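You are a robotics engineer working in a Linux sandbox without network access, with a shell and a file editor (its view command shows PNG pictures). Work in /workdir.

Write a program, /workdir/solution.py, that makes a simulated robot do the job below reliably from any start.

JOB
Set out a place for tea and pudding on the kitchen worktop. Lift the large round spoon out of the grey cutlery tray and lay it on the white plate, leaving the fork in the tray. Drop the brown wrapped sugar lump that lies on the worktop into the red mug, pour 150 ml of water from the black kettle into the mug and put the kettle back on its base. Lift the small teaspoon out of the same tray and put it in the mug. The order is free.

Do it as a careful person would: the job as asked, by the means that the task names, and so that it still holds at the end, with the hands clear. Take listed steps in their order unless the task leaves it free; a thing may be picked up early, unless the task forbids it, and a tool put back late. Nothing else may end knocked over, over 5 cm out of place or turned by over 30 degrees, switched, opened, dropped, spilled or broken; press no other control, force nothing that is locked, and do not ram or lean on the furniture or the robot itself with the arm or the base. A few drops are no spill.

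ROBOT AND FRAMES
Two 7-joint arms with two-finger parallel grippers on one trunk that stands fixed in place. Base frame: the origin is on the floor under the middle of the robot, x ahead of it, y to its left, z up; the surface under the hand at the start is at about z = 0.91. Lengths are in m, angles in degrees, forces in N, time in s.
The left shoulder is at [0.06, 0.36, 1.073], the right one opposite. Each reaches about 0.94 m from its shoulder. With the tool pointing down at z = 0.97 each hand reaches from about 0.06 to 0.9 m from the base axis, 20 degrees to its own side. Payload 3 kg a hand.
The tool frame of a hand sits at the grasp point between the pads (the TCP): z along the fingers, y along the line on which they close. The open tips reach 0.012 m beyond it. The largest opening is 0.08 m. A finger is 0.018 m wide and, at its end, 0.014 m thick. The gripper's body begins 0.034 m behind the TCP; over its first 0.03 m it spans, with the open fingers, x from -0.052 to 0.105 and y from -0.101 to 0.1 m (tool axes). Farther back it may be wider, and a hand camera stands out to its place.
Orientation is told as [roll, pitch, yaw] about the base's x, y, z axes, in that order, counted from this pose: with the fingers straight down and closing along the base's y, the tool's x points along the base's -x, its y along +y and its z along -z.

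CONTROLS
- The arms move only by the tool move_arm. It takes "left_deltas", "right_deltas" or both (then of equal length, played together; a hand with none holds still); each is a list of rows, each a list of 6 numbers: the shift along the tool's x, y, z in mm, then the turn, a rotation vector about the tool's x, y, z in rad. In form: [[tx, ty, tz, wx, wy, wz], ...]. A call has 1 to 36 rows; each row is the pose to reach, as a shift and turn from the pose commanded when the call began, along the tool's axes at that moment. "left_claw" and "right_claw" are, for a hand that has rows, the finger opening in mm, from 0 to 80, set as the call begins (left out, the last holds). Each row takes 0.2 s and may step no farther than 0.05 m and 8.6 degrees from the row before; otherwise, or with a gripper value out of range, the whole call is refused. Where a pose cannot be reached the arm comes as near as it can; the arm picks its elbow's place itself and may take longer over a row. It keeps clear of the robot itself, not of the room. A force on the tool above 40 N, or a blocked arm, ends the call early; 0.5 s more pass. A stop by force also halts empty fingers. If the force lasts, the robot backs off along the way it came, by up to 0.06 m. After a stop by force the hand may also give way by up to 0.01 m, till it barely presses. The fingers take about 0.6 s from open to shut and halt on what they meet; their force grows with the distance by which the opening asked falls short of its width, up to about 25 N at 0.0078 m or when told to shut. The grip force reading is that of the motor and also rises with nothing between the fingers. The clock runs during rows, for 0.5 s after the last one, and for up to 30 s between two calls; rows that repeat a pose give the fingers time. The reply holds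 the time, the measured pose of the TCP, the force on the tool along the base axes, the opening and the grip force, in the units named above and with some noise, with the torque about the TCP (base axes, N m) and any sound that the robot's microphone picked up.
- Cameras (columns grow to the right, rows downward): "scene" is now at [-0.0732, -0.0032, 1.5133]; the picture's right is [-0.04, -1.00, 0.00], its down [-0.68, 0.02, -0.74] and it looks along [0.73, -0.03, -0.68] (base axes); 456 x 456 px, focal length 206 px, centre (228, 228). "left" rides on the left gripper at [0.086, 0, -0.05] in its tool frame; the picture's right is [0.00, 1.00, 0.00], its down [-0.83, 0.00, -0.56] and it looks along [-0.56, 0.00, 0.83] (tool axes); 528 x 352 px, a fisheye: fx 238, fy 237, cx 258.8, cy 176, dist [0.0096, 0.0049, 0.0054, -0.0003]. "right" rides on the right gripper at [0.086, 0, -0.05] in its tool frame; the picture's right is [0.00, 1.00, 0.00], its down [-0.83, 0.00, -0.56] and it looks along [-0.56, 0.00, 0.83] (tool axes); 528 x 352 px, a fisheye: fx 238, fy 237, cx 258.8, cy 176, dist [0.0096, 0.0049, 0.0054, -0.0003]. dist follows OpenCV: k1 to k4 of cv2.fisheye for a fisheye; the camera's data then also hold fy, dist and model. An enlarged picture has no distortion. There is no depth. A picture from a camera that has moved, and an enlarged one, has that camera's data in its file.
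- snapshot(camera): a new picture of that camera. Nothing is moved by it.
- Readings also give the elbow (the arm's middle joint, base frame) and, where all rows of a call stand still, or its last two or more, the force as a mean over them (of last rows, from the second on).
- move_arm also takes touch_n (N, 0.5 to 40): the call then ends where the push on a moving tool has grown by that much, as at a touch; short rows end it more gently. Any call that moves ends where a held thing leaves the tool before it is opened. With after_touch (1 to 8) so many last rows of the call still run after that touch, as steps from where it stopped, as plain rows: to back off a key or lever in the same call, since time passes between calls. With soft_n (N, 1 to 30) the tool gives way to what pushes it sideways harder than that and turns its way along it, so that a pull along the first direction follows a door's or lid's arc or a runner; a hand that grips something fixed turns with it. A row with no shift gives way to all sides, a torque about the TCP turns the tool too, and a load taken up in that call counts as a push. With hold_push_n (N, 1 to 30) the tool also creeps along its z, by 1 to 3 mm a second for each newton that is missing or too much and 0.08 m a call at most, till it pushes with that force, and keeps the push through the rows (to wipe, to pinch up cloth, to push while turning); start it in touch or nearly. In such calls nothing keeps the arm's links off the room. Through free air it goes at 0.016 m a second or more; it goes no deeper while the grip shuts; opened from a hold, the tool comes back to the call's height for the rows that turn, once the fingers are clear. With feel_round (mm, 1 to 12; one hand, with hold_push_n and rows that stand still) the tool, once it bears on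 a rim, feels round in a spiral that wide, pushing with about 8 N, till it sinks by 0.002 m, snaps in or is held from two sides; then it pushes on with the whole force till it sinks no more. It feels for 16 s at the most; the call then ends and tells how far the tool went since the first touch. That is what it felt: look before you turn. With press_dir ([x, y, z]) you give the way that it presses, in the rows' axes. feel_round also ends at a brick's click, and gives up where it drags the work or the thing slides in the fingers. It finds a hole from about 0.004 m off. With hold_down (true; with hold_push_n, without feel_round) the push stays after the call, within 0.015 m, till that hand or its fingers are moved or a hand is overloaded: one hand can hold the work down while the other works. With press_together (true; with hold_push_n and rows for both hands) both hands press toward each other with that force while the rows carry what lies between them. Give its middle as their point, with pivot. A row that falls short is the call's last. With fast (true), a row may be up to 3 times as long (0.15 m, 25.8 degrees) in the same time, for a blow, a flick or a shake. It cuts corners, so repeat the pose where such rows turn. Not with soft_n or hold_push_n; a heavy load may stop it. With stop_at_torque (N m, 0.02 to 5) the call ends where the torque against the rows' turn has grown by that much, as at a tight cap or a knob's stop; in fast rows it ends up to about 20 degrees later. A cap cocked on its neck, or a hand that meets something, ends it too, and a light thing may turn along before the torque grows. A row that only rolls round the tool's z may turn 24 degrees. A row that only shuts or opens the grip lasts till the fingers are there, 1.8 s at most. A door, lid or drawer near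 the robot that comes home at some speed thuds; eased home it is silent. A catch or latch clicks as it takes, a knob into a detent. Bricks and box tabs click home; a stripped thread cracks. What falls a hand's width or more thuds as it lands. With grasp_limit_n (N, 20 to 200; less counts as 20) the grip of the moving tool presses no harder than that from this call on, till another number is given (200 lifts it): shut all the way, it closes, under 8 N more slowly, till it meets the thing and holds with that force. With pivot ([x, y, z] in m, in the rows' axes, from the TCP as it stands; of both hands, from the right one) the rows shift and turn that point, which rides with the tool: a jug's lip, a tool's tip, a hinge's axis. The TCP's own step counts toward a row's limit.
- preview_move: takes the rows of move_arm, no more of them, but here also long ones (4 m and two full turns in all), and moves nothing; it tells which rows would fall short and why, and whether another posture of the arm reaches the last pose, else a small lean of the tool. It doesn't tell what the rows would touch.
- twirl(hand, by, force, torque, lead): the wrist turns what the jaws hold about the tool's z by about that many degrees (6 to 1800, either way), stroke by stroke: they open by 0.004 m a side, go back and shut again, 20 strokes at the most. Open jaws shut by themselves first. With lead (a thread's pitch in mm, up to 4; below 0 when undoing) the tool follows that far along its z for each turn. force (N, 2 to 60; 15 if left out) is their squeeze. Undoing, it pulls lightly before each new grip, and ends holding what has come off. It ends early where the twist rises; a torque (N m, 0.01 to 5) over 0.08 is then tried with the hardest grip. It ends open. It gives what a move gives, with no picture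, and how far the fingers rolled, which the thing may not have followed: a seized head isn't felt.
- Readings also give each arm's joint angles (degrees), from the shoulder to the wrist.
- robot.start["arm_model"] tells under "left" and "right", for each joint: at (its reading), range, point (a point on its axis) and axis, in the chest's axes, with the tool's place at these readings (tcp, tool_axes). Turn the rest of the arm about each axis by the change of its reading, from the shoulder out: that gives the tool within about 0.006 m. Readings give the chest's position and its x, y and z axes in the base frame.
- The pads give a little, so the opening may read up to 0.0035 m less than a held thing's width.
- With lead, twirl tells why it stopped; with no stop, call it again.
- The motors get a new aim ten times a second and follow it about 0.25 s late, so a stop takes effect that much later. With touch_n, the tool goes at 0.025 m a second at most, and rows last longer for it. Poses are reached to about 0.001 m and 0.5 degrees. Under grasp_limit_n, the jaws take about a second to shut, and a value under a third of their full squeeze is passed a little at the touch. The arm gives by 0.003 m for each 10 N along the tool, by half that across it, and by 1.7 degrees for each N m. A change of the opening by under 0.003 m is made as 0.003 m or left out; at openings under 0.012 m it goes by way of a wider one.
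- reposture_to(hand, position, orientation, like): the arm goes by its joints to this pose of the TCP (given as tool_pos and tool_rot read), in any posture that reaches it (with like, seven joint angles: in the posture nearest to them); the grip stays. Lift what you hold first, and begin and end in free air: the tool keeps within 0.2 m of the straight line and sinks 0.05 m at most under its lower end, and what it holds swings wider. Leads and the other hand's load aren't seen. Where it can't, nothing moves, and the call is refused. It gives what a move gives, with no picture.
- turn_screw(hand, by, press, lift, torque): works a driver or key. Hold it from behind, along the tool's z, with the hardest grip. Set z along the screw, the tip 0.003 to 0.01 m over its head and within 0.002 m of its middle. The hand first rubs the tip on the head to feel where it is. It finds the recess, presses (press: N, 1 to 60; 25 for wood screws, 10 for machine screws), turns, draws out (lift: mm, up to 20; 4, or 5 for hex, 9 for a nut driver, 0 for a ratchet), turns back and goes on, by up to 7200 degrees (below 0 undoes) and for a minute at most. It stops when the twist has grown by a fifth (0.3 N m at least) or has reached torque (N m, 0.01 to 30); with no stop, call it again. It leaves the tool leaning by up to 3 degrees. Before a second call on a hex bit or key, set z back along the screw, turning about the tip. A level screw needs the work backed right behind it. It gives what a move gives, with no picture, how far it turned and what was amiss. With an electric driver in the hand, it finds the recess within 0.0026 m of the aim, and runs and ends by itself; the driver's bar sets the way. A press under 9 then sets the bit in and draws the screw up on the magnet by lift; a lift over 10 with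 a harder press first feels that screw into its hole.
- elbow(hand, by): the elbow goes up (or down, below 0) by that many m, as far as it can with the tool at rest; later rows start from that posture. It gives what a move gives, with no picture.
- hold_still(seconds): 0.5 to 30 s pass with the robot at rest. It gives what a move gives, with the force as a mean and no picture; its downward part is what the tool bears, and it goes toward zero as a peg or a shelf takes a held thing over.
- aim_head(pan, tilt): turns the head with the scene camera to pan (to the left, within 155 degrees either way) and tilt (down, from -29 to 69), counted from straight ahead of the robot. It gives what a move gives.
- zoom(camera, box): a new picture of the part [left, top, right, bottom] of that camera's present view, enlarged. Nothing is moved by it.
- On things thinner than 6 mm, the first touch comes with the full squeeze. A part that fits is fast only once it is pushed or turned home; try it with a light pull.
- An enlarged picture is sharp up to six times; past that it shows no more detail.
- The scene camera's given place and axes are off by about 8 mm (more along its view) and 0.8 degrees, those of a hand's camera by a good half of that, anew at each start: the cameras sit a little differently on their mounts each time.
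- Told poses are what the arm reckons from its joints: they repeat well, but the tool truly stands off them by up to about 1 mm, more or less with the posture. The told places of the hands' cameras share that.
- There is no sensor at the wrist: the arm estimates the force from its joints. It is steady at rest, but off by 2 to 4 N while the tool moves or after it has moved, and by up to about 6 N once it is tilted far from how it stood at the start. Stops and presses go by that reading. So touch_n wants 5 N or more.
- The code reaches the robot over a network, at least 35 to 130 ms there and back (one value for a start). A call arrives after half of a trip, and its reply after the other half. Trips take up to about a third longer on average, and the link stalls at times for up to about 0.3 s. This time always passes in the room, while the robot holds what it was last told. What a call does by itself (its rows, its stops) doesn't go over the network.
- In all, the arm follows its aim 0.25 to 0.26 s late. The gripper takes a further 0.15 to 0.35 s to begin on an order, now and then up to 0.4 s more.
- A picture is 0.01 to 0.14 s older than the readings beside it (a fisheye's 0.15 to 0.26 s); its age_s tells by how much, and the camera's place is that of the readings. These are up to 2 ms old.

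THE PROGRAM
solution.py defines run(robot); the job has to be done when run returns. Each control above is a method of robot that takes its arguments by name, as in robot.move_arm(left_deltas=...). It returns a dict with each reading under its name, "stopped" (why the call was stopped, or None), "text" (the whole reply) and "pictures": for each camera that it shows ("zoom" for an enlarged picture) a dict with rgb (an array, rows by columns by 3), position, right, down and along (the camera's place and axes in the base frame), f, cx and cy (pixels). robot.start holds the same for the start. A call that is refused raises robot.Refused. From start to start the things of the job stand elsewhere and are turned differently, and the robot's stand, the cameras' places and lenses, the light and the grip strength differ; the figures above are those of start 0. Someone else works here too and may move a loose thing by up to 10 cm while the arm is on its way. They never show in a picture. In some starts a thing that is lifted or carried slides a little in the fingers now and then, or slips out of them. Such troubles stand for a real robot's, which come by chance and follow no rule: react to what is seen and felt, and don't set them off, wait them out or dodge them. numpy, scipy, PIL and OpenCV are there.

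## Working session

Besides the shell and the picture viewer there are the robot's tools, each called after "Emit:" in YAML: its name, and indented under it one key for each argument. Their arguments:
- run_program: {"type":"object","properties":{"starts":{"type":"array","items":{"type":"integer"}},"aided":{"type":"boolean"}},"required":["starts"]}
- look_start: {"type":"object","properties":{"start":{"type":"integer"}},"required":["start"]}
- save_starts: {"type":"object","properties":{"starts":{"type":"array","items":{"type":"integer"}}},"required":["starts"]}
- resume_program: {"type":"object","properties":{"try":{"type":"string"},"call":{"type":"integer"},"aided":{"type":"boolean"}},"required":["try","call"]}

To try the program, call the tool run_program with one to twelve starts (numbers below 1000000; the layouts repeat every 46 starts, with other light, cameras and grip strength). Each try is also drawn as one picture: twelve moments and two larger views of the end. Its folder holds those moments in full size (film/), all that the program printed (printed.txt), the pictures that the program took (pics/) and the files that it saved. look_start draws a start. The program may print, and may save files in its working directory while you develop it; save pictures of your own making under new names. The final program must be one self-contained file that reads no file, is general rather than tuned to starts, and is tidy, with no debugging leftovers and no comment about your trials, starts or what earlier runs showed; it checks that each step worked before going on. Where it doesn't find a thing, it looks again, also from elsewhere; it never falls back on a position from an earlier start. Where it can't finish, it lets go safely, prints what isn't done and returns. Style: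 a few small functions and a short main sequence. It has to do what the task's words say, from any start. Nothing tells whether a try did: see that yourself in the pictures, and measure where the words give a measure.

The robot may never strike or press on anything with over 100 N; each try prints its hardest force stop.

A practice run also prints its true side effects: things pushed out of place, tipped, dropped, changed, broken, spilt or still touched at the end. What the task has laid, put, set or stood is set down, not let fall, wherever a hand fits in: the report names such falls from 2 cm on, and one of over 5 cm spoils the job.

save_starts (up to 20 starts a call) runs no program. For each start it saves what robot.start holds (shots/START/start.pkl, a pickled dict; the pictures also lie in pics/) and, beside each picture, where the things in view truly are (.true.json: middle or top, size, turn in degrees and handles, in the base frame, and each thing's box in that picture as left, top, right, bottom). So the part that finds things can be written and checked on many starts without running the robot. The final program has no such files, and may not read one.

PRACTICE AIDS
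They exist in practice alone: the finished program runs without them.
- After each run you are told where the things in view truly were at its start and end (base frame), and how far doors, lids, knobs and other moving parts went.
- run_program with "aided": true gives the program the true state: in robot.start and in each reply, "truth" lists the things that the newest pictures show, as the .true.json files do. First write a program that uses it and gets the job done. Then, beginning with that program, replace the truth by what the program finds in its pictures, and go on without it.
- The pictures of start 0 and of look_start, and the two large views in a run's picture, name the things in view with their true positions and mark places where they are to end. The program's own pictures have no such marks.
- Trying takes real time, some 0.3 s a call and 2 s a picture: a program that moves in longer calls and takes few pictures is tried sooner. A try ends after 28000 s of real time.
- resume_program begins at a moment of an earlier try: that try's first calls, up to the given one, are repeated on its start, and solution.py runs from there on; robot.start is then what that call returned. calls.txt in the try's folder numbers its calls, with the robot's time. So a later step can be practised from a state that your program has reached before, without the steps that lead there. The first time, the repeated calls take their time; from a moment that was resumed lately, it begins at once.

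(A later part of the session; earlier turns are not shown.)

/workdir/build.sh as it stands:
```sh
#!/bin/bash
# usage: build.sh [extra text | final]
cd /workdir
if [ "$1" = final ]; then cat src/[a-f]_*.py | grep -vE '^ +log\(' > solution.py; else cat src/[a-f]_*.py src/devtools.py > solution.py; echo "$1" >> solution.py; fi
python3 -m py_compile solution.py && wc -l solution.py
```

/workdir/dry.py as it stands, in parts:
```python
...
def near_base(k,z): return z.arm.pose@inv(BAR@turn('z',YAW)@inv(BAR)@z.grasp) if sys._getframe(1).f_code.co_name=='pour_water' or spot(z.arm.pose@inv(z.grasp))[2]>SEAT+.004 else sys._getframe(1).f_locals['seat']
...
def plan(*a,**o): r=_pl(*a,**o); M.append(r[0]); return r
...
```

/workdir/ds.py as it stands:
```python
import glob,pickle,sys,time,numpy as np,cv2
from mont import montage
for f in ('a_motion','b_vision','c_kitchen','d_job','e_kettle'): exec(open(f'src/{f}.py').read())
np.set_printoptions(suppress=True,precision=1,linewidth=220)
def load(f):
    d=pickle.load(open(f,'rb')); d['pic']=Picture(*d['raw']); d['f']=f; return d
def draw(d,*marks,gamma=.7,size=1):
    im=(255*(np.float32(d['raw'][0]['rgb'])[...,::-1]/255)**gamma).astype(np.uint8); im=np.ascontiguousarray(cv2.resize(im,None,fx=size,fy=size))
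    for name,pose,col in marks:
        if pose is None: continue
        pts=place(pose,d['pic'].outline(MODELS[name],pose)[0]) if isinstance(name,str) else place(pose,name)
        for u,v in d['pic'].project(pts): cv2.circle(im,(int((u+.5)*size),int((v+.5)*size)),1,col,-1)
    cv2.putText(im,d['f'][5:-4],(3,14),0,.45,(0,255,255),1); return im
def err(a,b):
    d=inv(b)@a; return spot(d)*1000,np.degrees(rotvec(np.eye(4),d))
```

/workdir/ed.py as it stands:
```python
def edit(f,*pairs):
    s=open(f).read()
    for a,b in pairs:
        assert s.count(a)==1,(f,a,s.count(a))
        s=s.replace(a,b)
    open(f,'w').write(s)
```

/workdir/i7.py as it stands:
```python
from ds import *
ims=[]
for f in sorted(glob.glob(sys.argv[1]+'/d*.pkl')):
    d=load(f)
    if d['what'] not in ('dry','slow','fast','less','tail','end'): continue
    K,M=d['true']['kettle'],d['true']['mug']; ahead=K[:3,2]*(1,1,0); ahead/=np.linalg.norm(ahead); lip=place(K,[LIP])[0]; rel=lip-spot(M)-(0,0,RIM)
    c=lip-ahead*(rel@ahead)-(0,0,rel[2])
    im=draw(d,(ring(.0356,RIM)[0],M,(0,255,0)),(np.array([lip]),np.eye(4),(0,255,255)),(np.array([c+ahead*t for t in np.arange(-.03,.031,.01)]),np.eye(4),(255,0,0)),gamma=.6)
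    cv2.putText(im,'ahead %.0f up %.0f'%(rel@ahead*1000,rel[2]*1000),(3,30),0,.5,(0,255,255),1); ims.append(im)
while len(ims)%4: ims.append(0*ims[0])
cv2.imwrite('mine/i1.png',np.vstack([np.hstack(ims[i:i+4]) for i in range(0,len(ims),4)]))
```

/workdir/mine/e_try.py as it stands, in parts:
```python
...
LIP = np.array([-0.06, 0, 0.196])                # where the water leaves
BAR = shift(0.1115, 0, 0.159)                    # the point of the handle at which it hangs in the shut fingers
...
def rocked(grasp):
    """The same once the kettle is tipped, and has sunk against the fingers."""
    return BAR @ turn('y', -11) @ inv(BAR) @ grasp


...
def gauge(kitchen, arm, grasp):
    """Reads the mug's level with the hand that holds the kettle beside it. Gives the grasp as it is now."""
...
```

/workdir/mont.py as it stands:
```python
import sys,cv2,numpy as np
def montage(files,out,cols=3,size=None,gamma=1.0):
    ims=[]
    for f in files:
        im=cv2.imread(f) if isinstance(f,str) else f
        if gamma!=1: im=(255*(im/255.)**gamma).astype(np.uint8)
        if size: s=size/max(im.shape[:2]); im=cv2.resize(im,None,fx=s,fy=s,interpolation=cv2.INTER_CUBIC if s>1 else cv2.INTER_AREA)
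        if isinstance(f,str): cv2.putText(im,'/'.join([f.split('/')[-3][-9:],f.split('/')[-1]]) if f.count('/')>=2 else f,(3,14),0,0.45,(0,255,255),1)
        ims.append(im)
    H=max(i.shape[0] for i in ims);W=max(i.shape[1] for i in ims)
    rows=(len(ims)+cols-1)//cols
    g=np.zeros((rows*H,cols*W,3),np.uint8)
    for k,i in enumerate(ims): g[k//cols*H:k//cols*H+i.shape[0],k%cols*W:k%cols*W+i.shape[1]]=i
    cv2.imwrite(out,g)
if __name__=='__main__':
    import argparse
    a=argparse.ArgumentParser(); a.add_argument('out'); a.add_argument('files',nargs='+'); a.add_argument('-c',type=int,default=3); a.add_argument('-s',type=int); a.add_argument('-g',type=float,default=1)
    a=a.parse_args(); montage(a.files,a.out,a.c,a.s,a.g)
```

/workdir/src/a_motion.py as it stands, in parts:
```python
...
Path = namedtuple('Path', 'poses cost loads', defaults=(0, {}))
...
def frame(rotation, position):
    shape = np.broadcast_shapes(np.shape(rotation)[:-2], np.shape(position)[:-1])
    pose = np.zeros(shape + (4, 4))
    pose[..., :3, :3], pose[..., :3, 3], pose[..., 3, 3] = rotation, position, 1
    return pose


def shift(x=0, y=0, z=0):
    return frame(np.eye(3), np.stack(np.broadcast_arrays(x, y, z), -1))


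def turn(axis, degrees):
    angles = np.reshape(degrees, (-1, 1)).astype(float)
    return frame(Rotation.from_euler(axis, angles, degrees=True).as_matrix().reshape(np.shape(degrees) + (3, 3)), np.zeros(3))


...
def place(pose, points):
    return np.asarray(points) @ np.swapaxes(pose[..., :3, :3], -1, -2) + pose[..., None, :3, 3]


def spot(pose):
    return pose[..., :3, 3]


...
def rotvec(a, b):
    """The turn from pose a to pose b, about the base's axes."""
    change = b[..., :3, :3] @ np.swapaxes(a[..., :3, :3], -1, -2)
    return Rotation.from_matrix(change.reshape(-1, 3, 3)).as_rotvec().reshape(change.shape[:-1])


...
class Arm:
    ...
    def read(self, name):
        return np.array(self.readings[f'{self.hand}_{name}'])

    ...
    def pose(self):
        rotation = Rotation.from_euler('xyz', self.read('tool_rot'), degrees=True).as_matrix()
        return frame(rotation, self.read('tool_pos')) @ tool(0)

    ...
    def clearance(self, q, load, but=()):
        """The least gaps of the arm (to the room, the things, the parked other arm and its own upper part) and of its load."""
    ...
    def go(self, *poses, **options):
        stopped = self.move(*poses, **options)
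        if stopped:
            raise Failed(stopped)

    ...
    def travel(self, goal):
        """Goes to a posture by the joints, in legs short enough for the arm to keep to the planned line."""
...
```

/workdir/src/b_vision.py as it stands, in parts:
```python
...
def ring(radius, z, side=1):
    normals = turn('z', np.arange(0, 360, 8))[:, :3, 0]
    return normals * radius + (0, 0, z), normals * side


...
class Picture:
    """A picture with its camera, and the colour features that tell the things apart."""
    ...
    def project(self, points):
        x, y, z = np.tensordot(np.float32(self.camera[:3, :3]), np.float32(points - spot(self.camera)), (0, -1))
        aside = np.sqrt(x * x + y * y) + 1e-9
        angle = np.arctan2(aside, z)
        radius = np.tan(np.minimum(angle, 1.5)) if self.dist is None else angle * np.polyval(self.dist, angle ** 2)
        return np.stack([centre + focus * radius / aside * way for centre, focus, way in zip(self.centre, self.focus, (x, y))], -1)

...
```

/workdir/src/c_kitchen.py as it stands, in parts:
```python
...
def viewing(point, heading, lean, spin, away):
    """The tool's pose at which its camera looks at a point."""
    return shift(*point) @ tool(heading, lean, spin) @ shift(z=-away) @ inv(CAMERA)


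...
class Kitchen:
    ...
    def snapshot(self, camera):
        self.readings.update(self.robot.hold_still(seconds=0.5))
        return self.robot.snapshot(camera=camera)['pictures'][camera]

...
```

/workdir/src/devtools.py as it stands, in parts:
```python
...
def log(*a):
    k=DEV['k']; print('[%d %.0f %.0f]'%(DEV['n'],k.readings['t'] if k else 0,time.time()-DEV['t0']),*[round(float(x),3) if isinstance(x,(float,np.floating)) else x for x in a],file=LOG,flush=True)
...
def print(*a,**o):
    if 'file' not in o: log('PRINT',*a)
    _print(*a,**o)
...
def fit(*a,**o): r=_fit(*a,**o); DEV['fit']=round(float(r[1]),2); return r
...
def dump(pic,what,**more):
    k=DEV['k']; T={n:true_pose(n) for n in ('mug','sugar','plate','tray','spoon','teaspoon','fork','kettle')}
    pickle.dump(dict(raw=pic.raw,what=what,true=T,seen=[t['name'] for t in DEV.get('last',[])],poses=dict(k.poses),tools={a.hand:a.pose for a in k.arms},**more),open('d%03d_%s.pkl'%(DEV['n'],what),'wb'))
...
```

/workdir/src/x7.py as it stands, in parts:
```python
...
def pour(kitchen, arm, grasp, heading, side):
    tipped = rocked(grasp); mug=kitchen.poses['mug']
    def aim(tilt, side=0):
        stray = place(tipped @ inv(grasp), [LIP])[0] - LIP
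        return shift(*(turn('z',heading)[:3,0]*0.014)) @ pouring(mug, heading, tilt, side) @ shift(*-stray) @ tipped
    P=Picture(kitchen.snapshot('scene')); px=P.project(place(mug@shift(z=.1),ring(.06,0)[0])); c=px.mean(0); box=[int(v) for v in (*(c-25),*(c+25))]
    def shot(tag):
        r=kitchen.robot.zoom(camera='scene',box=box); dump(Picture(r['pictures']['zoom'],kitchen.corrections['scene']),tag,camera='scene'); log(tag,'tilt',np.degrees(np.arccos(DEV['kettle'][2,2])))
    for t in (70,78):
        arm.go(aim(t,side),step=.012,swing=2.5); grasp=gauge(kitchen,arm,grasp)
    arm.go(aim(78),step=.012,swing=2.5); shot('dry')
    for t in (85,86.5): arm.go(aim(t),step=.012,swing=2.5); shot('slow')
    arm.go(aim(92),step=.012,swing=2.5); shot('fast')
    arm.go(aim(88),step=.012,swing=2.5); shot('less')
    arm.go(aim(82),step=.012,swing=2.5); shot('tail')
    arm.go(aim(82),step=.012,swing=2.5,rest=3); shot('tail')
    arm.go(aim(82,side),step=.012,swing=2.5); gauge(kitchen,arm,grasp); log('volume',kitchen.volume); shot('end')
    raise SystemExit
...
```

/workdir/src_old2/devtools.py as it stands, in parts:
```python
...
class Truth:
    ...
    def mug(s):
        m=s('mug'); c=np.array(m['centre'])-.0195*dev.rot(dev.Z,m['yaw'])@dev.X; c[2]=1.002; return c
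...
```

View /workdir/mine/i1.png

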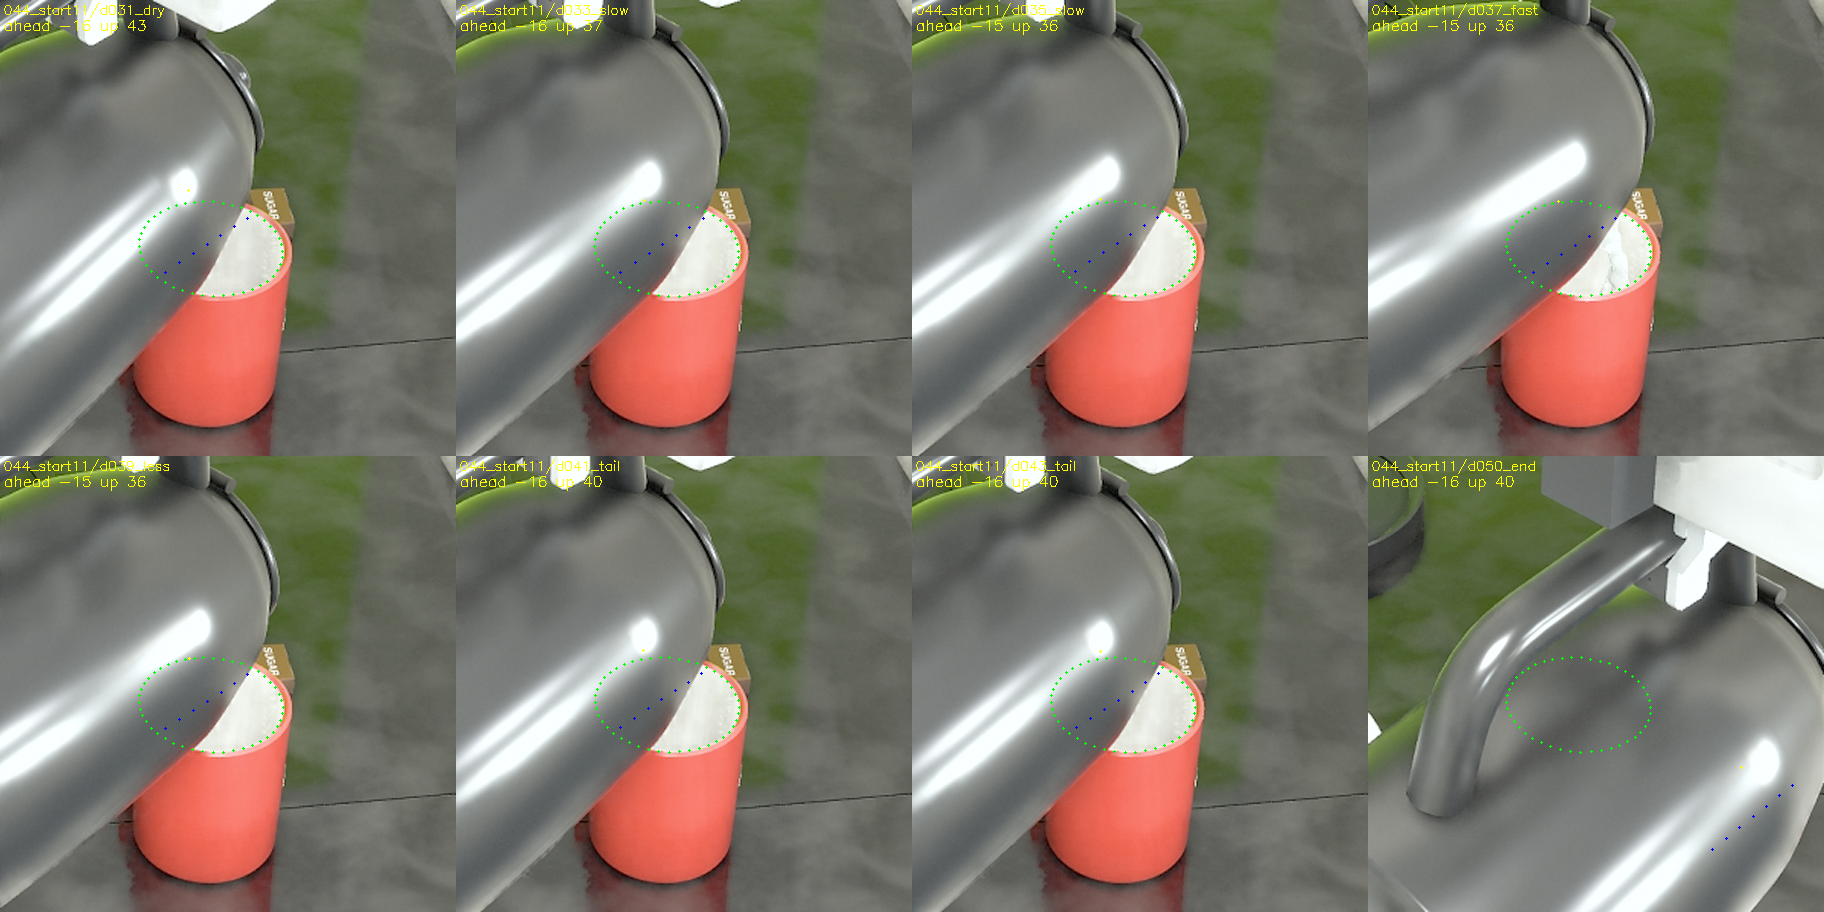

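```bash
cd /workdir; cat > /tmp/p.py <<'EOF'
from ed import edit
edit('src/x7.py',
("    P=Picture(kitchen.snapshot('scene')); px=P.project(place(mug@shift(z=.1),ring(.06,0)[0])); c=px.mean(0); box=[int(v) for v in (*(c-25),*(c+25))]\n",""),
("r=kitchen.robot.zoom(camera='scene',box=box); dump(Picture(r['pictures']['zoom'],kitchen.corrections['scene']),tag,camera='scene')","r=kitchen.robot.zoom(camera=O.hand,box=box); dump(Picture(r['pictures']['zoom'],kitchen.corrections[O.hand]),tag,camera=O.hand)"),
("    arm.go(aim(78),step=.012,swing=2.5); shot('dry')\n","""    arm.go(aim(78),step=.012,swing=2.5)
    O=arm.other; arm.parked=True; arm.rest=arm.q; kitchen.poses['kettle']=arm.pose@inv(grasp); pt=spot(mug)+(0,0,.105)
    m,v,q=O.plan(lambda h,l,s,a:Path([viewing(pt,heading+h,l,s,a)],np.abs(np.abs(h)-80)/100+np.abs(l-85)/50+a),[(-110,110),(60,95),(-180,180),(.15,.3)],effort=5)
    log('view',m,v); O.travel(q); O.rest=O.q
    P=Picture(kitchen.snapshot(O.hand),kitchen.corrections[O.hand]); c=P.project(pt[None])[0]; w=238*.065/v[3]; box=[int(x) for x in (*np.maximum(c-w,0),*(c+w))]
    shot('dry')
"""),
("arm.go(aim(82,side),step=.012,swing=2.5); gauge(kitchen,arm,grasp); log('volume',kitchen.volume); shot('end')","""for t in (86,88): arm.go(aim(t),step=.012,swing=2.5); shot('slow')
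    arm.go(aim(90),step=.012,swing=2.5); shot('less')
    arm.go(aim(87),step=.012,swing=2.5); shot('tail')
    arm.go(aim(80),step=.012,swing=2.5); shot('end')"""),
("*0.014","*0.02"))
EOF
PYTHONPATH=. python3 /tmp/p.py; ./build.sh "$(cat src/x7.py)"
```

```text
1446 solution.py
```

Emit:
resume_program:
  try: "043_start11"
  call: 118
  aided: true

```text
start 11: the program crashed; ended at 266 s after 28 calls; force stops 0; side effects: kettle tipped; mug was pushed out of place; kettle is still touched; picture: runs/045_start11/film.png
truly, at the start (base frame, m): spoon middle [0.6, 0.225, 0.917], turned 0.0 degrees; side plate middle [0.587, 0.025, 0.921], turned -13.0 degrees; wrapped sugar lump middle [0.659, -0.228, 0.916], turned 178.0 degrees; mug middle [0.542, -0.3, 0.956], turned 27.0 degrees; kettle middle [0.866, -0.064, 1.03], turned -78.0 degrees; teaspoon middle [0.6, 0.315, 0.917], turned 0.0 degrees; spoon tray middle [0.6, 0.28, 0.925], turned 90.0 degrees; kettle lid middle [0.861, -0.039, 1.136], turned to -0.0 degrees (shut 0.0, open 82.0); kettle switch middle [0.78, -0.107, 0.948], turned to 0.0 degrees (shut 0.0, open 14.0); fork middle [0.6, 0.365, 0.917], turned 0.0 degrees
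truly, at the end (base frame, m): spoon middle [0.6, 0.225, 0.917], turned 0.0 degrees; side plate middle [0.587, 0.025, 0.921], turned -13.0 degrees; wrapped sugar lump middle [0.659, -0.228, 0.916], turned 178.0 degrees; mug middle [0.552, -0.155, 0.956], turned 26.0 degrees; kettle middle [0.468, -0.045, 1.107], turned 119.0 degrees; kettle base top [0.859, -0.035, 0.927], turned 0.0 degrees; teaspoon middle [0.6, 0.315, 0.917], turned 0.0 degrees; kettle lid middle [0.524, -0.139, 1.109], turned to -0.0 degrees (shut 0.0, open 82.0); kettle switch middle [0.504, 0.076, 1.109], turned to -0.0 degrees (shut 0.0, open 14.0); cutlery drawer middle [0.648, -0.14, 0.797], slid to 0.0 (shut 0.0, open 0.42)
truly, parts that move: kettle lid turns from 0 (shut) to 82 (open) degrees: -0 at the start, -0 to -0 on the way, -0 at the end; kettle switch turns from 0 (shut) to 14 (open) degrees: 0 at the start, 0 to 0 on the way, -0 at the end; drinks cupboard door turns from 0 (shut) to 105 (open) degrees: 0 at the start, 0 to 0 on the way, 0 at the end; cutlery drawer slides from 0 (shut) to 420 (open) mm: 0 at the start, 0 to 0 on the way, 0 at the end; dishwasher start key slides from 0 (shut) to 3 (open) mm: -0 at the start, -0 to -0 on the way, -0 at the end; portion drawer slides from 0 (shut) to 420 (open) mm: 0 at the start, 0 to 0 on the way, 0 at the end
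Traceback (most recent call last):
  File "solution.py", line 1445, in run
    try: pour(k,arm,grasp,*values[:2])
         ~~~~^^^^^^^^^^^^^^^^^^^^^^^^^
  File "solution.py", line 1426, in pour
    log('view',m,v); O.travel(q); O.rest=O.q
                     ~~~~~~~~^^^
  File "solution.py", line 347, in travel
    for stop in self.route(goal, attempt < 2):
                ~~~~~~~~~~^^^^^^^^^^^^^^^^^^^
  File "solution.py", line 339, in route
    raise Failed(f'the {self.hand} arm finds no free way')
<run_path>.Failed: the left arm finds no free way
```

```bash
cd /workdir; cut -c1-200 runs/045_start11/log.txt | grep -E "view|choose"
```

```text
[0 215 4] choose lift the kettle right [-0.04, 1.53] [1.18, 114.14, 1.0, -0.15, 0.01, 0.01] 4s
[14 242 33] choose carry the kettle on right [1.57] [121.01, 1.0, 0.04, 0.0, 0.01] 1s
[28 266 110] view 1.168 [-80.   80.8  17.1   0.2]
```

```bash
cd /workdir; cat > /tmp/p.py <<'EOF'
from ed import edit
s=open('src/x7.py').read()
a=s.index("    m,v,q=O.plan"); b=s.index("    P=Picture(kitchen.snapshot(O.hand)")
s=s[:a]+"""    for n in range(12):
        m,v,q=O.plan(lambda h,l,s,a:Path([viewing(pt,heading+h,l,s,a)],np.abs(np.abs(h)-80)/100+np.abs(l-85)/50+a),[(40,110) if n%2 else (-110,-40),(60,95),(-180,180),(.17+n*.01,.35)],effort=4)
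        log('view',m,v,O.clearance(np.array([O.q,q]),O.load)[0]*1000)
        if m<0: continue
        try: O.travel(q); O.rest=O.q; break
        except Failed as e: log(e)
"""+s[b:]
open('src/x7.py','w').write(s)
EOF
PYTHONPATH=. python3 /tmp/p.py; ./build.sh "$(cat src/x7.py)"
```

```text
1450 solution.py
```

Emit:
resume_program:
  try: "043_start11"
  call: 118
  aided: true

```text
start 11: the program ran to its end; ended at 295 s after 59 calls; force stops 0; side effects: kettle tipped; mug was pushed out of place; kettle is still touched; picture: runs/046_start11/film.png
truly, at the start (base frame, m): spoon middle [0.6, 0.225, 0.917], turned 0.0 degrees; side plate middle [0.587, 0.025, 0.921], turned -13.0 degrees; wrapped sugar lump middle [0.659, -0.228, 0.916], turned 178.0 degrees; mug middle [0.542, -0.3, 0.956], turned 27.0 degrees; kettle middle [0.866, -0.064, 1.03], turned -78.0 degrees; teaspoon middle [0.6, 0.315, 0.917], turned 0.0 degrees; spoon tray middle [0.6, 0.28, 0.925], turned 90.0 degrees; kettle lid middle [0.861, -0.039, 1.136], turned to -0.0 degrees (shut 0.0, open 82.0); kettle switch middle [0.78, -0.107, 0.948], turned to 0.0 degrees (shut 0.0, open 14.0); fork middle [0.6, 0.365, 0.917], turned 0.0 degrees
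truly, at the end (base frame, m): spoon middle [0.6, 0.225, 0.917], turned 0.0 degrees; side plate middle [0.587, 0.025, 0.921], turned -13.0 degrees; wrapped sugar lump middle [0.659, -0.228, 0.916], turned 178.0 degrees; mug middle [0.552, -0.155, 0.956], turned 26.0 degrees; kettle middle [0.459, -0.056, 1.112], turned 125.0 degrees; kettle base top [0.86, -0.035, 0.927], turned 0.0 degrees; teaspoon middle [0.6, 0.315, 0.917], turned 0.0 degrees; kettle lid middle [0.523, -0.144, 1.11], turned to -0.0 degrees (shut 0.0, open 82.0); kettle switch middle [0.483, 0.068, 1.117], turned to -0.0 degrees (shut 0.0, open 14.0); cutlery drawer middle [0.648, -0.14, 0.797], slid to 0.0 (shut 0.0, open 0.42); kettle base middle [0.86, -0.035, 0.921], turned -78.0 degrees; spoon tray middle [0.6, 0.28, 0.925], turned 90.0 degrees; portion drawer middle [0.643, -0.14, 0.673], slid to 0.0 (shut 0.0, open 0.42); fork middle [0.6, 0.365, 0.917], turned 0.0 degrees
truly, parts that move: kettle lid turns from 0 (shut) to 82 (open) degrees: -0 at the start, -0 to -0 on the way, -0 at the end; kettle switch turns from 0 (shut) to 14 (open) degrees: 0 at the start, 0 to 0 on the way, -0 at the end; drinks cupboard door turns from 0 (shut) to 105 (open) degrees: 0 at the start, 0 to 0 on the way, 0 at the end; cutlery drawer slides from 0 (shut) to 420 (open) mm: 0 at the start, 0 to 0 on the way, 0 at the end; dishwasher start key slides from 0 (shut) to 3 (open) mm: -0 at the start, -0 to -0 on the way, -0 at the end; portion drawer slides from 0 (shut) to 420 (open) mm: 0 at the start, 0 to 0 on the way, 0 at the end; tap lever turns from 0 (shut) to 28 (open) degrees: -0 at the start, -0 to -0 on the way, -0 at the end
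```

```bash
cd /workdir; cut -c1-200 runs/046_start11/log.txt | tail -14; python3 i7.py runs/046_start11
```

```text
[28 267 107] the left arm finds no free way
[28 267 107] view 1.026 [97.1 85.  50.8  0.2] [76.1 18.9]
[37 282 229] dry tilt 75.643
[39 284 242] slow tilt 82.49
[41 284 252] slow tilt 84.029
[43 286 273] fast tilt 89.535
[45 287 294] less tilt 85.27
[47 288 314] tail tilt 79.678
[49 290 330] tail tilt 79.56
[51 291 341] slow tilt 83.185
[53 292 353] slow tilt 85.171
[55 293 365] less tilt 87.175
[57 294 379] tail tilt 84.041
[59 295 394] end tilt 77.295
```

View /workdir/mine/i1.png

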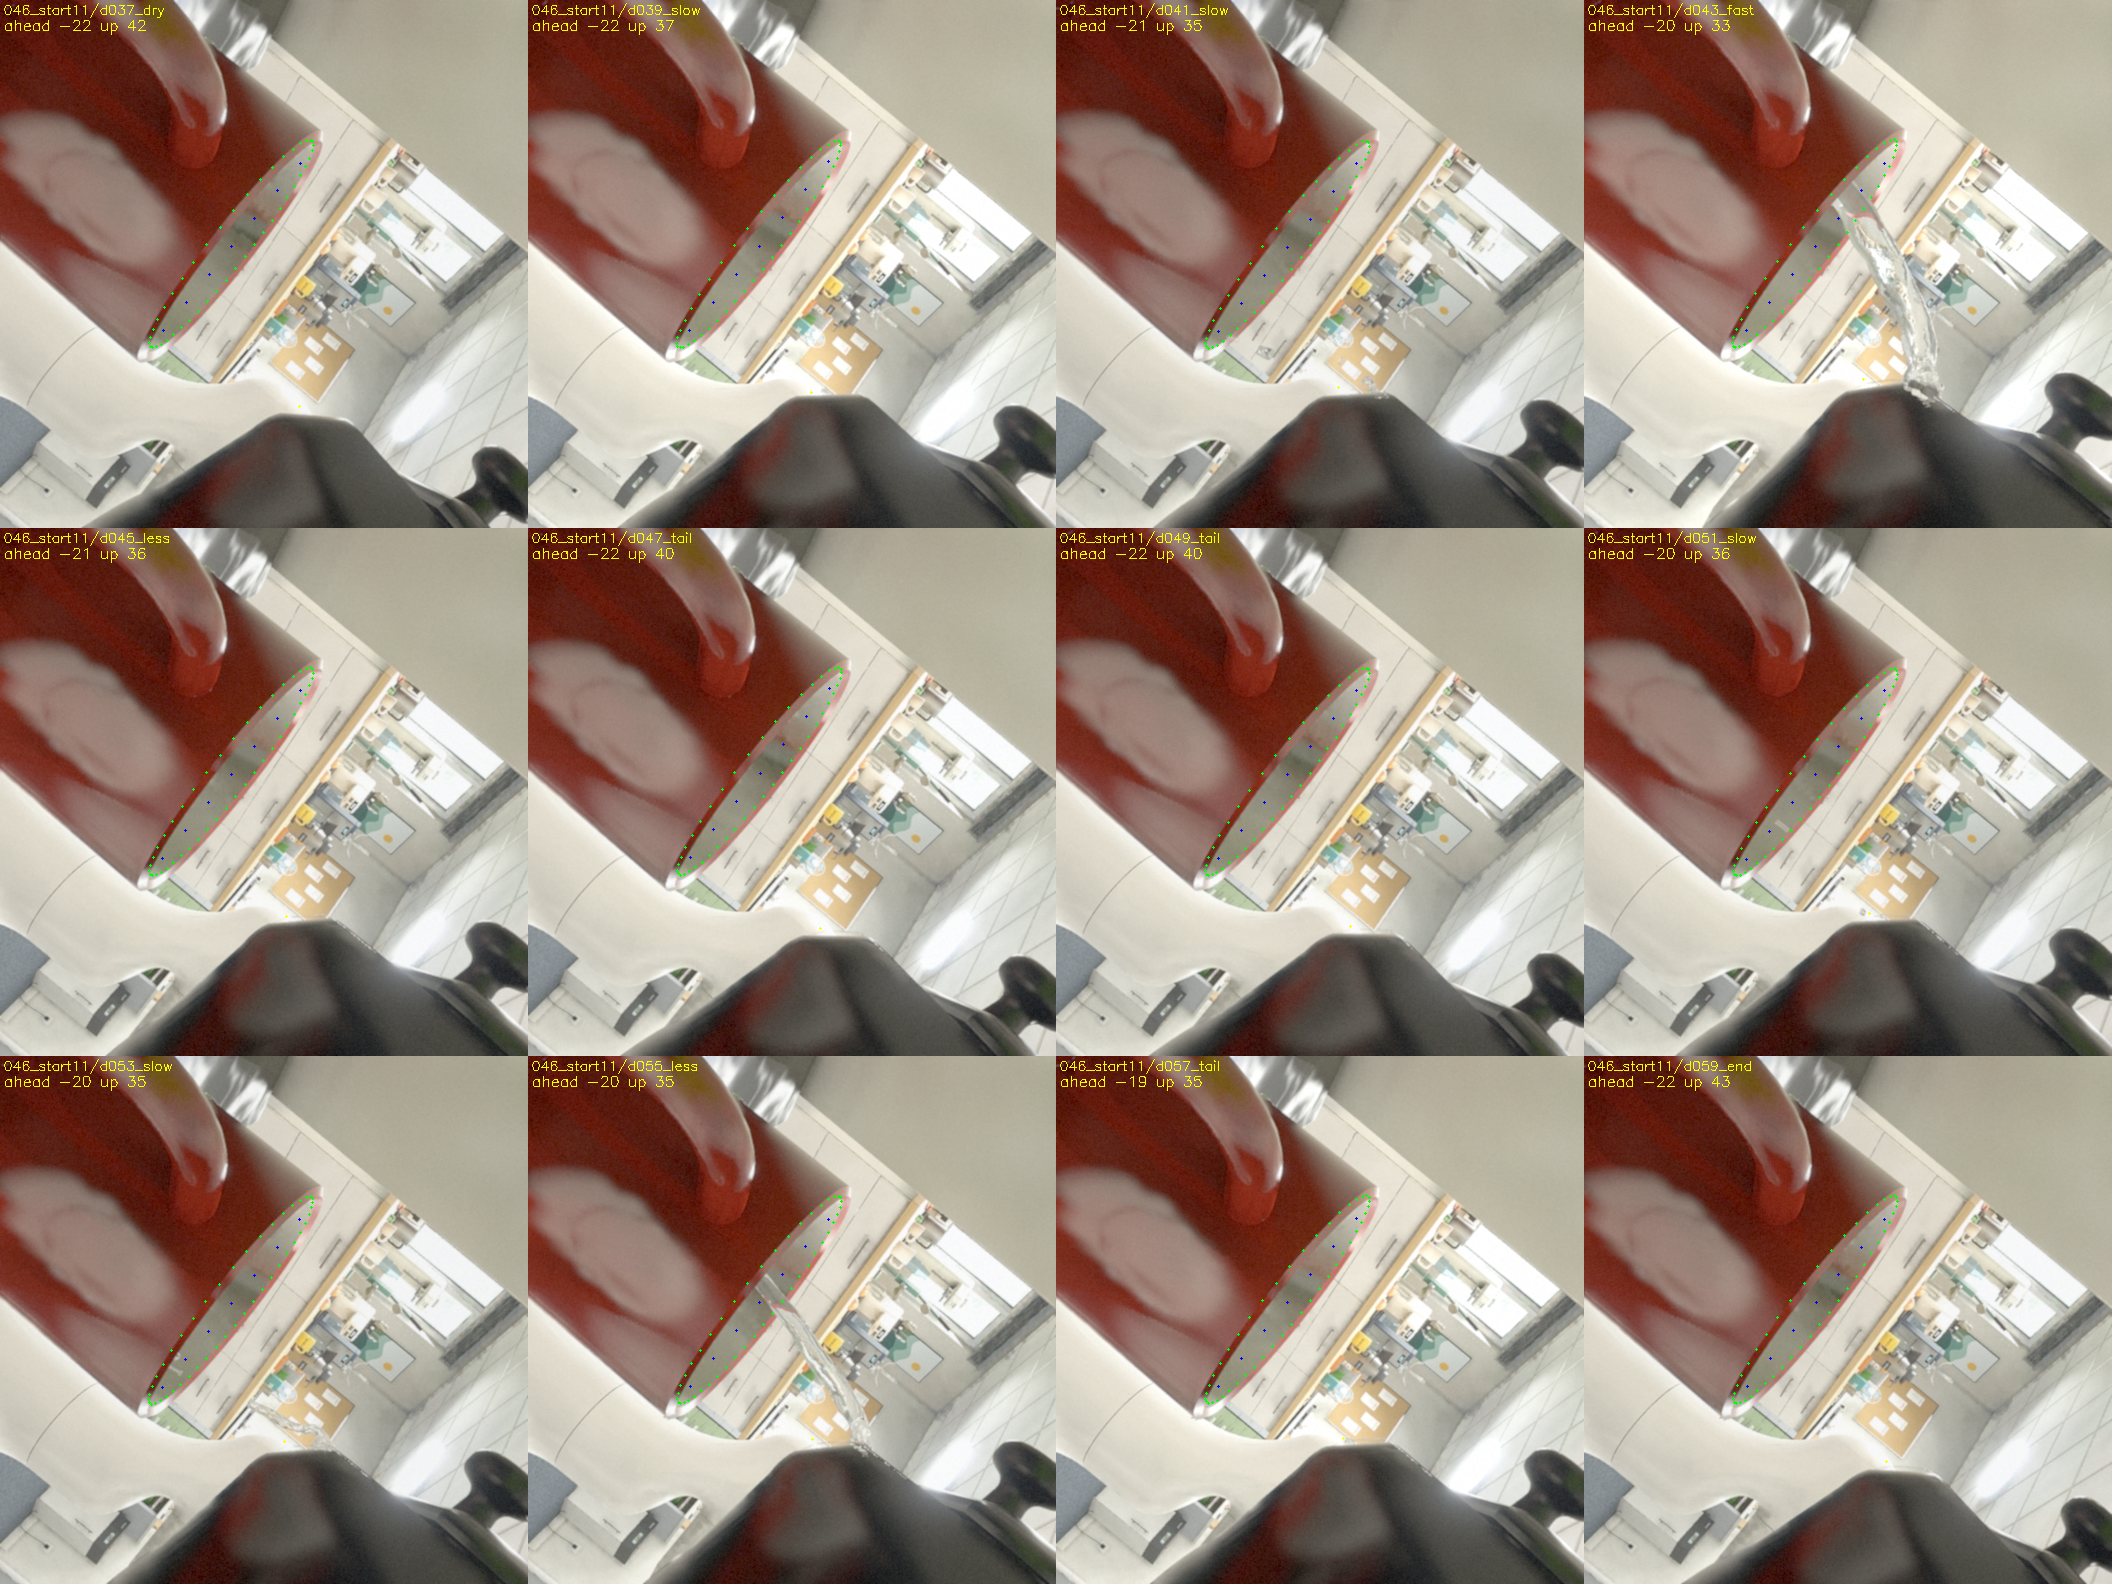

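```bash
cd /workdir; cat > i8.py <<'EOF'
from ds import *
import re
def lip_err(pose,K):
    e=place(pose,[LIP])[0]-place(K,[LIP])[0]; a=K[:3,2]*(1,1,0); a/=np.linalg.norm(a); return np.array([e@a,e@np.cross((0,0,1),a),e[2]])*1000
R={}
for run in sorted(glob.glob('runs/04[023]_*'))[int(sys.argv[1])::2]:
    fs=sorted(glob.glob(run+'/d*_gauge.pkl'))[::2]
    if len(fs)<6: continue
    L=open(run+'/log.txt').read(); hand=re.findall(r'lift the kettle (\w+)',L)[-1]
    nb=pickle.load(open(sorted(glob.glob(run+'/d*near_base.pkl'))[0],'rb')); g0=inv(nb['true']['kettle'])@nb['tools'][hand]
    s=run[5:]
    for f in fs[5:8:2]:
        d=load(f); K=d['true']['kettle']; T=d['tools'][hand]; G=inv(K)@T; p=d['pic']
        tip=rocked(g0); base=T@shift(z=-0.0183)@frame(tip[:3,:3].T,(0,0,0))@inv(BAR)
        V={'nominal':T@inv(tip),'base':base}
        a=fit([p],'kettle',base,(0.002,0.002,0.004,13,12,8),.005,about=BAR,first=2000)[0]; V['old']=fit([p],'kettle',a,(.002,.002,.002,2,2,2),about=BAR,first=2000)[0]
        b=base@BAR@turn('y',1)@inv(BAR)
        a=fit([p],'kettle',b,(0.002,0.002,0.004,13,.5,2),.005,about=BAR,first=2000)[0]; V['tight']=fit([p],'kettle',a,(.002,.002,.002,2,.5,1),about=BAR,first=2000)[0]
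        for n,v in V.items(): R.setdefault(n,[]).append(lip_err(v,K))
        print(s,f[-13:-10],'true rel',np.degrees(rotvec(np.eye(4),inv(base)@K)),spot(inv(base@BAR)@K@BAR)*1000,*[f'{n} {R[n][-1].round().astype(int)}' for n in V])
for n,v in R.items(): print(n,'mean',np.mean(v,0),'sd',np.std(v,0),'min',np.min(v,0),'max',np.max(v,0))
EOF
export OMP_NUM_THREADS=1 OPENBLAS_NUM_THREADS=1; (python3 i8.py 0 > /tmp/a0 & python3 i8.py 1 > /tmp/a1; wait); cat /tmp/a0 /tmp/a1 | tr -s ' '
```

```text
040_start12 217 true rel [-3.2 4.1 -3.2] [-0.5 0.1 -0.7] nominal [-5 11 -5] base [-11 11 -4] old [0 1 3] tight [-2 2 -1]
040_start12 233 true rel [-3.2 4.1 -3.5] [-0.7 0.3 -0.3] nominal [-6 12 -5] base [-12 12 -3] old [1 1 4] tight [-3 2 -1]
040_start3 155 true rel [-2.1 2.8 -3.8] [-0.7 -0.2 4.3] nominal [-5 12 -4] base [-13 12 -2] old [5 2 4] tight [-2 -2 -3]
040_start3 171 true rel [-1.9 3.1 -3.5] [-0.9 -0. 4. ] nominal [-6 12 -4] base [-13 11 -2] old [3 0 4] tight [-3 -5 -4]
042_start12 155 true rel [2.4 3.7 1.4] [-0.8 0. 3. ] nominal [-6 -6 -5] base [-14 -5 -3] old [-1 0 0] tight [-4 0 -3]
042_start12 171 true rel [2.3 3.8 1.3] [-0.9 -0.1 2.8] nominal [-6 -6 -5] base [-14 -5 -2] old [0 1 3] tight [-3 0 -3]
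042_start27 141 true rel [1.3 2.2 1.7] [ 0.1 -0.1 -3.3] nominal [-2 -6 -3] base [-3 -6 -2] old [-1 2 -1] tight [-1 2 -1]
042_start27 157 true rel [1.3 2.6 1.8] [ 0.1 -0.1 -3.9] nominal [-3 -6 -3] base [-4 -6 -2] old [0 2 1] tight [-1 2 -1]
042_start36 144 true rel [-1.8 1.8 -1.6] [-0.9 0.2 4.8] nominal [-1 6 -4] base [-10 6 -1] old [-2 0 1] tight [-2 2 0]
042_start36 160 true rel [-1.8 1.9 -2.1] [-0.4 -0.4 5.2] nominal [-2 7 -4] base [-11 7 -1] old [-1 3 2] tight [-2 2 1]
043_start0 153 true rel [ 0.2 1.7 -0.8] [ 0.2 0.5 -3.7] nominal [-2 3 0] base [-1 3 -2] old [-1 0 -6] tight [ 1 2 -1]
043_start0 169 true rel [ 0.1 2. -0.7] [ 0.3 0.7 -3.4] nominal [-3 3 -1] base [-2 3 -2] old [ 1 2 -1] tight [2 0 0]
043_start11 178 true rel [-0.2 3.1 -2.1] [-0.1 -0.3 -3.1] nominal [-5 6 -3] base [-6 6 -3] old [-6 -2 -5] tight [-5 -3 -6]
043_start11 194 true rel [-0.4 3.3 -1.9] [-0.4 -0.2 -2.9] nominal [-6 6 -3] base [-7 6 -3] old [-6 -2 -5] tight [-6 -1 -5]
043_start22 145 true rel [-0.7 3.8 -1.6] [-0.4 0.3 4. ] nominal [-7 5 -6] base [-15 5 -4] old [-5 -3 -1] tight [-6 -3 -4]
043_start22 161 true rel [-0.5 3.9 -1.4] [-0.8 0.5 4.1] nominal [-7 5 -6] base [-16 5 -3] old [-5 -3 -1] tight [-6 -3 -3]
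043_start7 151 true rel [-2.5 2.1 -2.2] [-0.4 0.4 4.2] nominal [-1 9 -4] base [-10 8 -3] old [0 1 3] tight [-1 0 -3]
043_start7 167 true rel [-2.6 2.7 -2.5] [0. 0. 3.8] nominal [-3 9 -5] base [-12 9 -3] old [-2 -3 -2] tight [-2 2 -1]
nominal mean [-4.1 4.4 -4. ] sd [2. 6.3 1.5] min [-7.4 -6.5 -6.3] max [-0.9 12.3 -0.5]
base mean [-9.7 4.6 -2.6] sd [4.5 6.1 0.7] min [-15.6 -6.3 -3.9] max [-1.1 12.4 -1.2]
old mean [-1.2 0.3 0. ] sd [3. 1.8 3.2] min [-6.4 -2.9 -6. ] max [4.8 2.9 4.1]
tight mean [-2.5 -0.1 -2.2] sd [2.2 2.1 1.8] min [-6.1 -4.5 -6.2] max [1.9 2.3 0.6]
040_start17 157 true rel [2.2 2.6 1.4] [-0.5 0.5 -3.3] nominal [-4 -5 -2] base [-4 -5 -2] old [-3 -2 -2] tight [-3 -1 -1]
040_start17 173 true rel [2.2 2.9 1.4] [-0.2 0.6 -3.5] nominal [-4 -5 -2] base [-5 -5 -2] old [-3 -2 0] tight [-4 -3 -2]
040_start31 146 true rel [-2.1 1.8 -1.8] [-1.1 0.4 5. ] nominal [-2 7 -3] base [-10 7 -1] old [3 2 5] tight [1 2 3]
040_start31 162 true rel [-2.2 2.1 -1.6] [-1.3 0.6 4.9] nominal [-3 7 -3] base [-11 7 -1] old [1 2 4] tight [0 2 3]
042_start25 162 true rel [-0.1 1.5 0.1] [ 0. -0.2 -3.9] nominal [-5 0 0] base [ 0 -1 -1] old [-1 -3 -4] tight [0 1 1]
042_start25 178 true rel [-0. 1.7 0.3] [-0.4 0.1 -4.2] nominal [-5 0 1] base [-1 -1 -1] old [ 4 -2 -1] tight [ 2 -1 2]
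042_start30 161 true rel [-0.7 1.2 -2.1] [-0.5 0.3 -2.8] nominal [-5 6 0] base [-1 7 0] old [-1 -3 0] tight [-1 -3 0]
042_start30 177 true rel [-0.8 1.3 -2.5] [-0.5 -0.3 -3.1] nominal [-5 6 0] base [-1 8 -1] old [-1 -2 0] tight [-1 -3 0]
042_start40 142 true rel [1.3 2.9 0.4] [-0.1 0. -3.5] nominal [-4 -1 -3] base [-5 -2 -2] old [-4 0 -1] tight [-4 0 -1]
042_start40 158 true rel [1.3 3.2 0.4] [ 0.1 -0.1 -3.4] nominal [-5 -1 -3] base [-6 -2 -3] old [-4 0 -1] tight [-5 -1 -4]
043_start10 156 true rel [-0.2 0.3 -1.8] [-0.4 -0.5 -2.2] nominal [-3 5 1] base [1 5 0] old [-3 3 -1] tight [-3 3 -1]
043_start10 172 true rel [-0.4 0.5 -1.6] [-0.4 -0. -2.7] nominal [-3 5 1] base [1 5 0] old [-4 2 -2] tight [-3 3 0]
043_start14 136 true rel [-1.7 2.5 -1.6] [-0.2 -0.5 -2.6] nominal [-4 5 -3] base [-5 5 -2] old [-2 0 -3] tight [-4 -1 -3]
043_start14 152 true rel [-1.4 2.9 -1.4] [ 0.1 -0.3 -2.6] nominal [-5 5 -3] base [-6 5 -3] old [-4 -3 -1] tight [-4 -1 -2]
043_start25 199 true rel [ 0. 1.2 -0.7] [-0.1 -0.5 -2.6] nominal [-4 2 0] base [-1 2 -1] old [ 0 -1 -2] tight [ 1 -2 1]
043_start25 215 true rel [ 0. 1.6 -0.6] [-0. -0.1 -3.2] nominal [-4 2 0] base [-1 2 -1] old [ 0 -1 -1] tight [ 2 -2 2]
043_start8 161 true rel [0.6 1.5 0.7] [ 0. 0.4 -4. ] nominal [-4 -1 1] base [ 0 -2 -1] old [-3 -4 -5] tight [-1 -3 -1]
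043_start8 177 true rel [0.8 1.6 0.4] [ 0.2 -0.3 -4.5] nominal [-3 -1 1] base [ 0 -2 -1] old [-3 -3 -4] tight [-2 -3 0]
nominal mean [-3.9 2.1 -0.8] sd [0.9 3.9 1.7] min [-5.3 -4.9 -3.4] max [-1.7 7.5 1.5]
base mean [-3.1 1.8 -1.3] sd [3.6 4.2 0.9] min [-11.3 -5. -2.8] max [1.3 7.6 0.5]
old mean [-1.5 -1. -1.1] sd [2.2 2.1 2.5] min [-3.8 -4.3 -5.4] max [3.9 3.3 4.9]
tight mean [-1.6 -0.7 -0.3] sd [2.1 2.1 1.9] min [-4.6 -3.3 -4.3] max [1.8 3.3 3. ]
```

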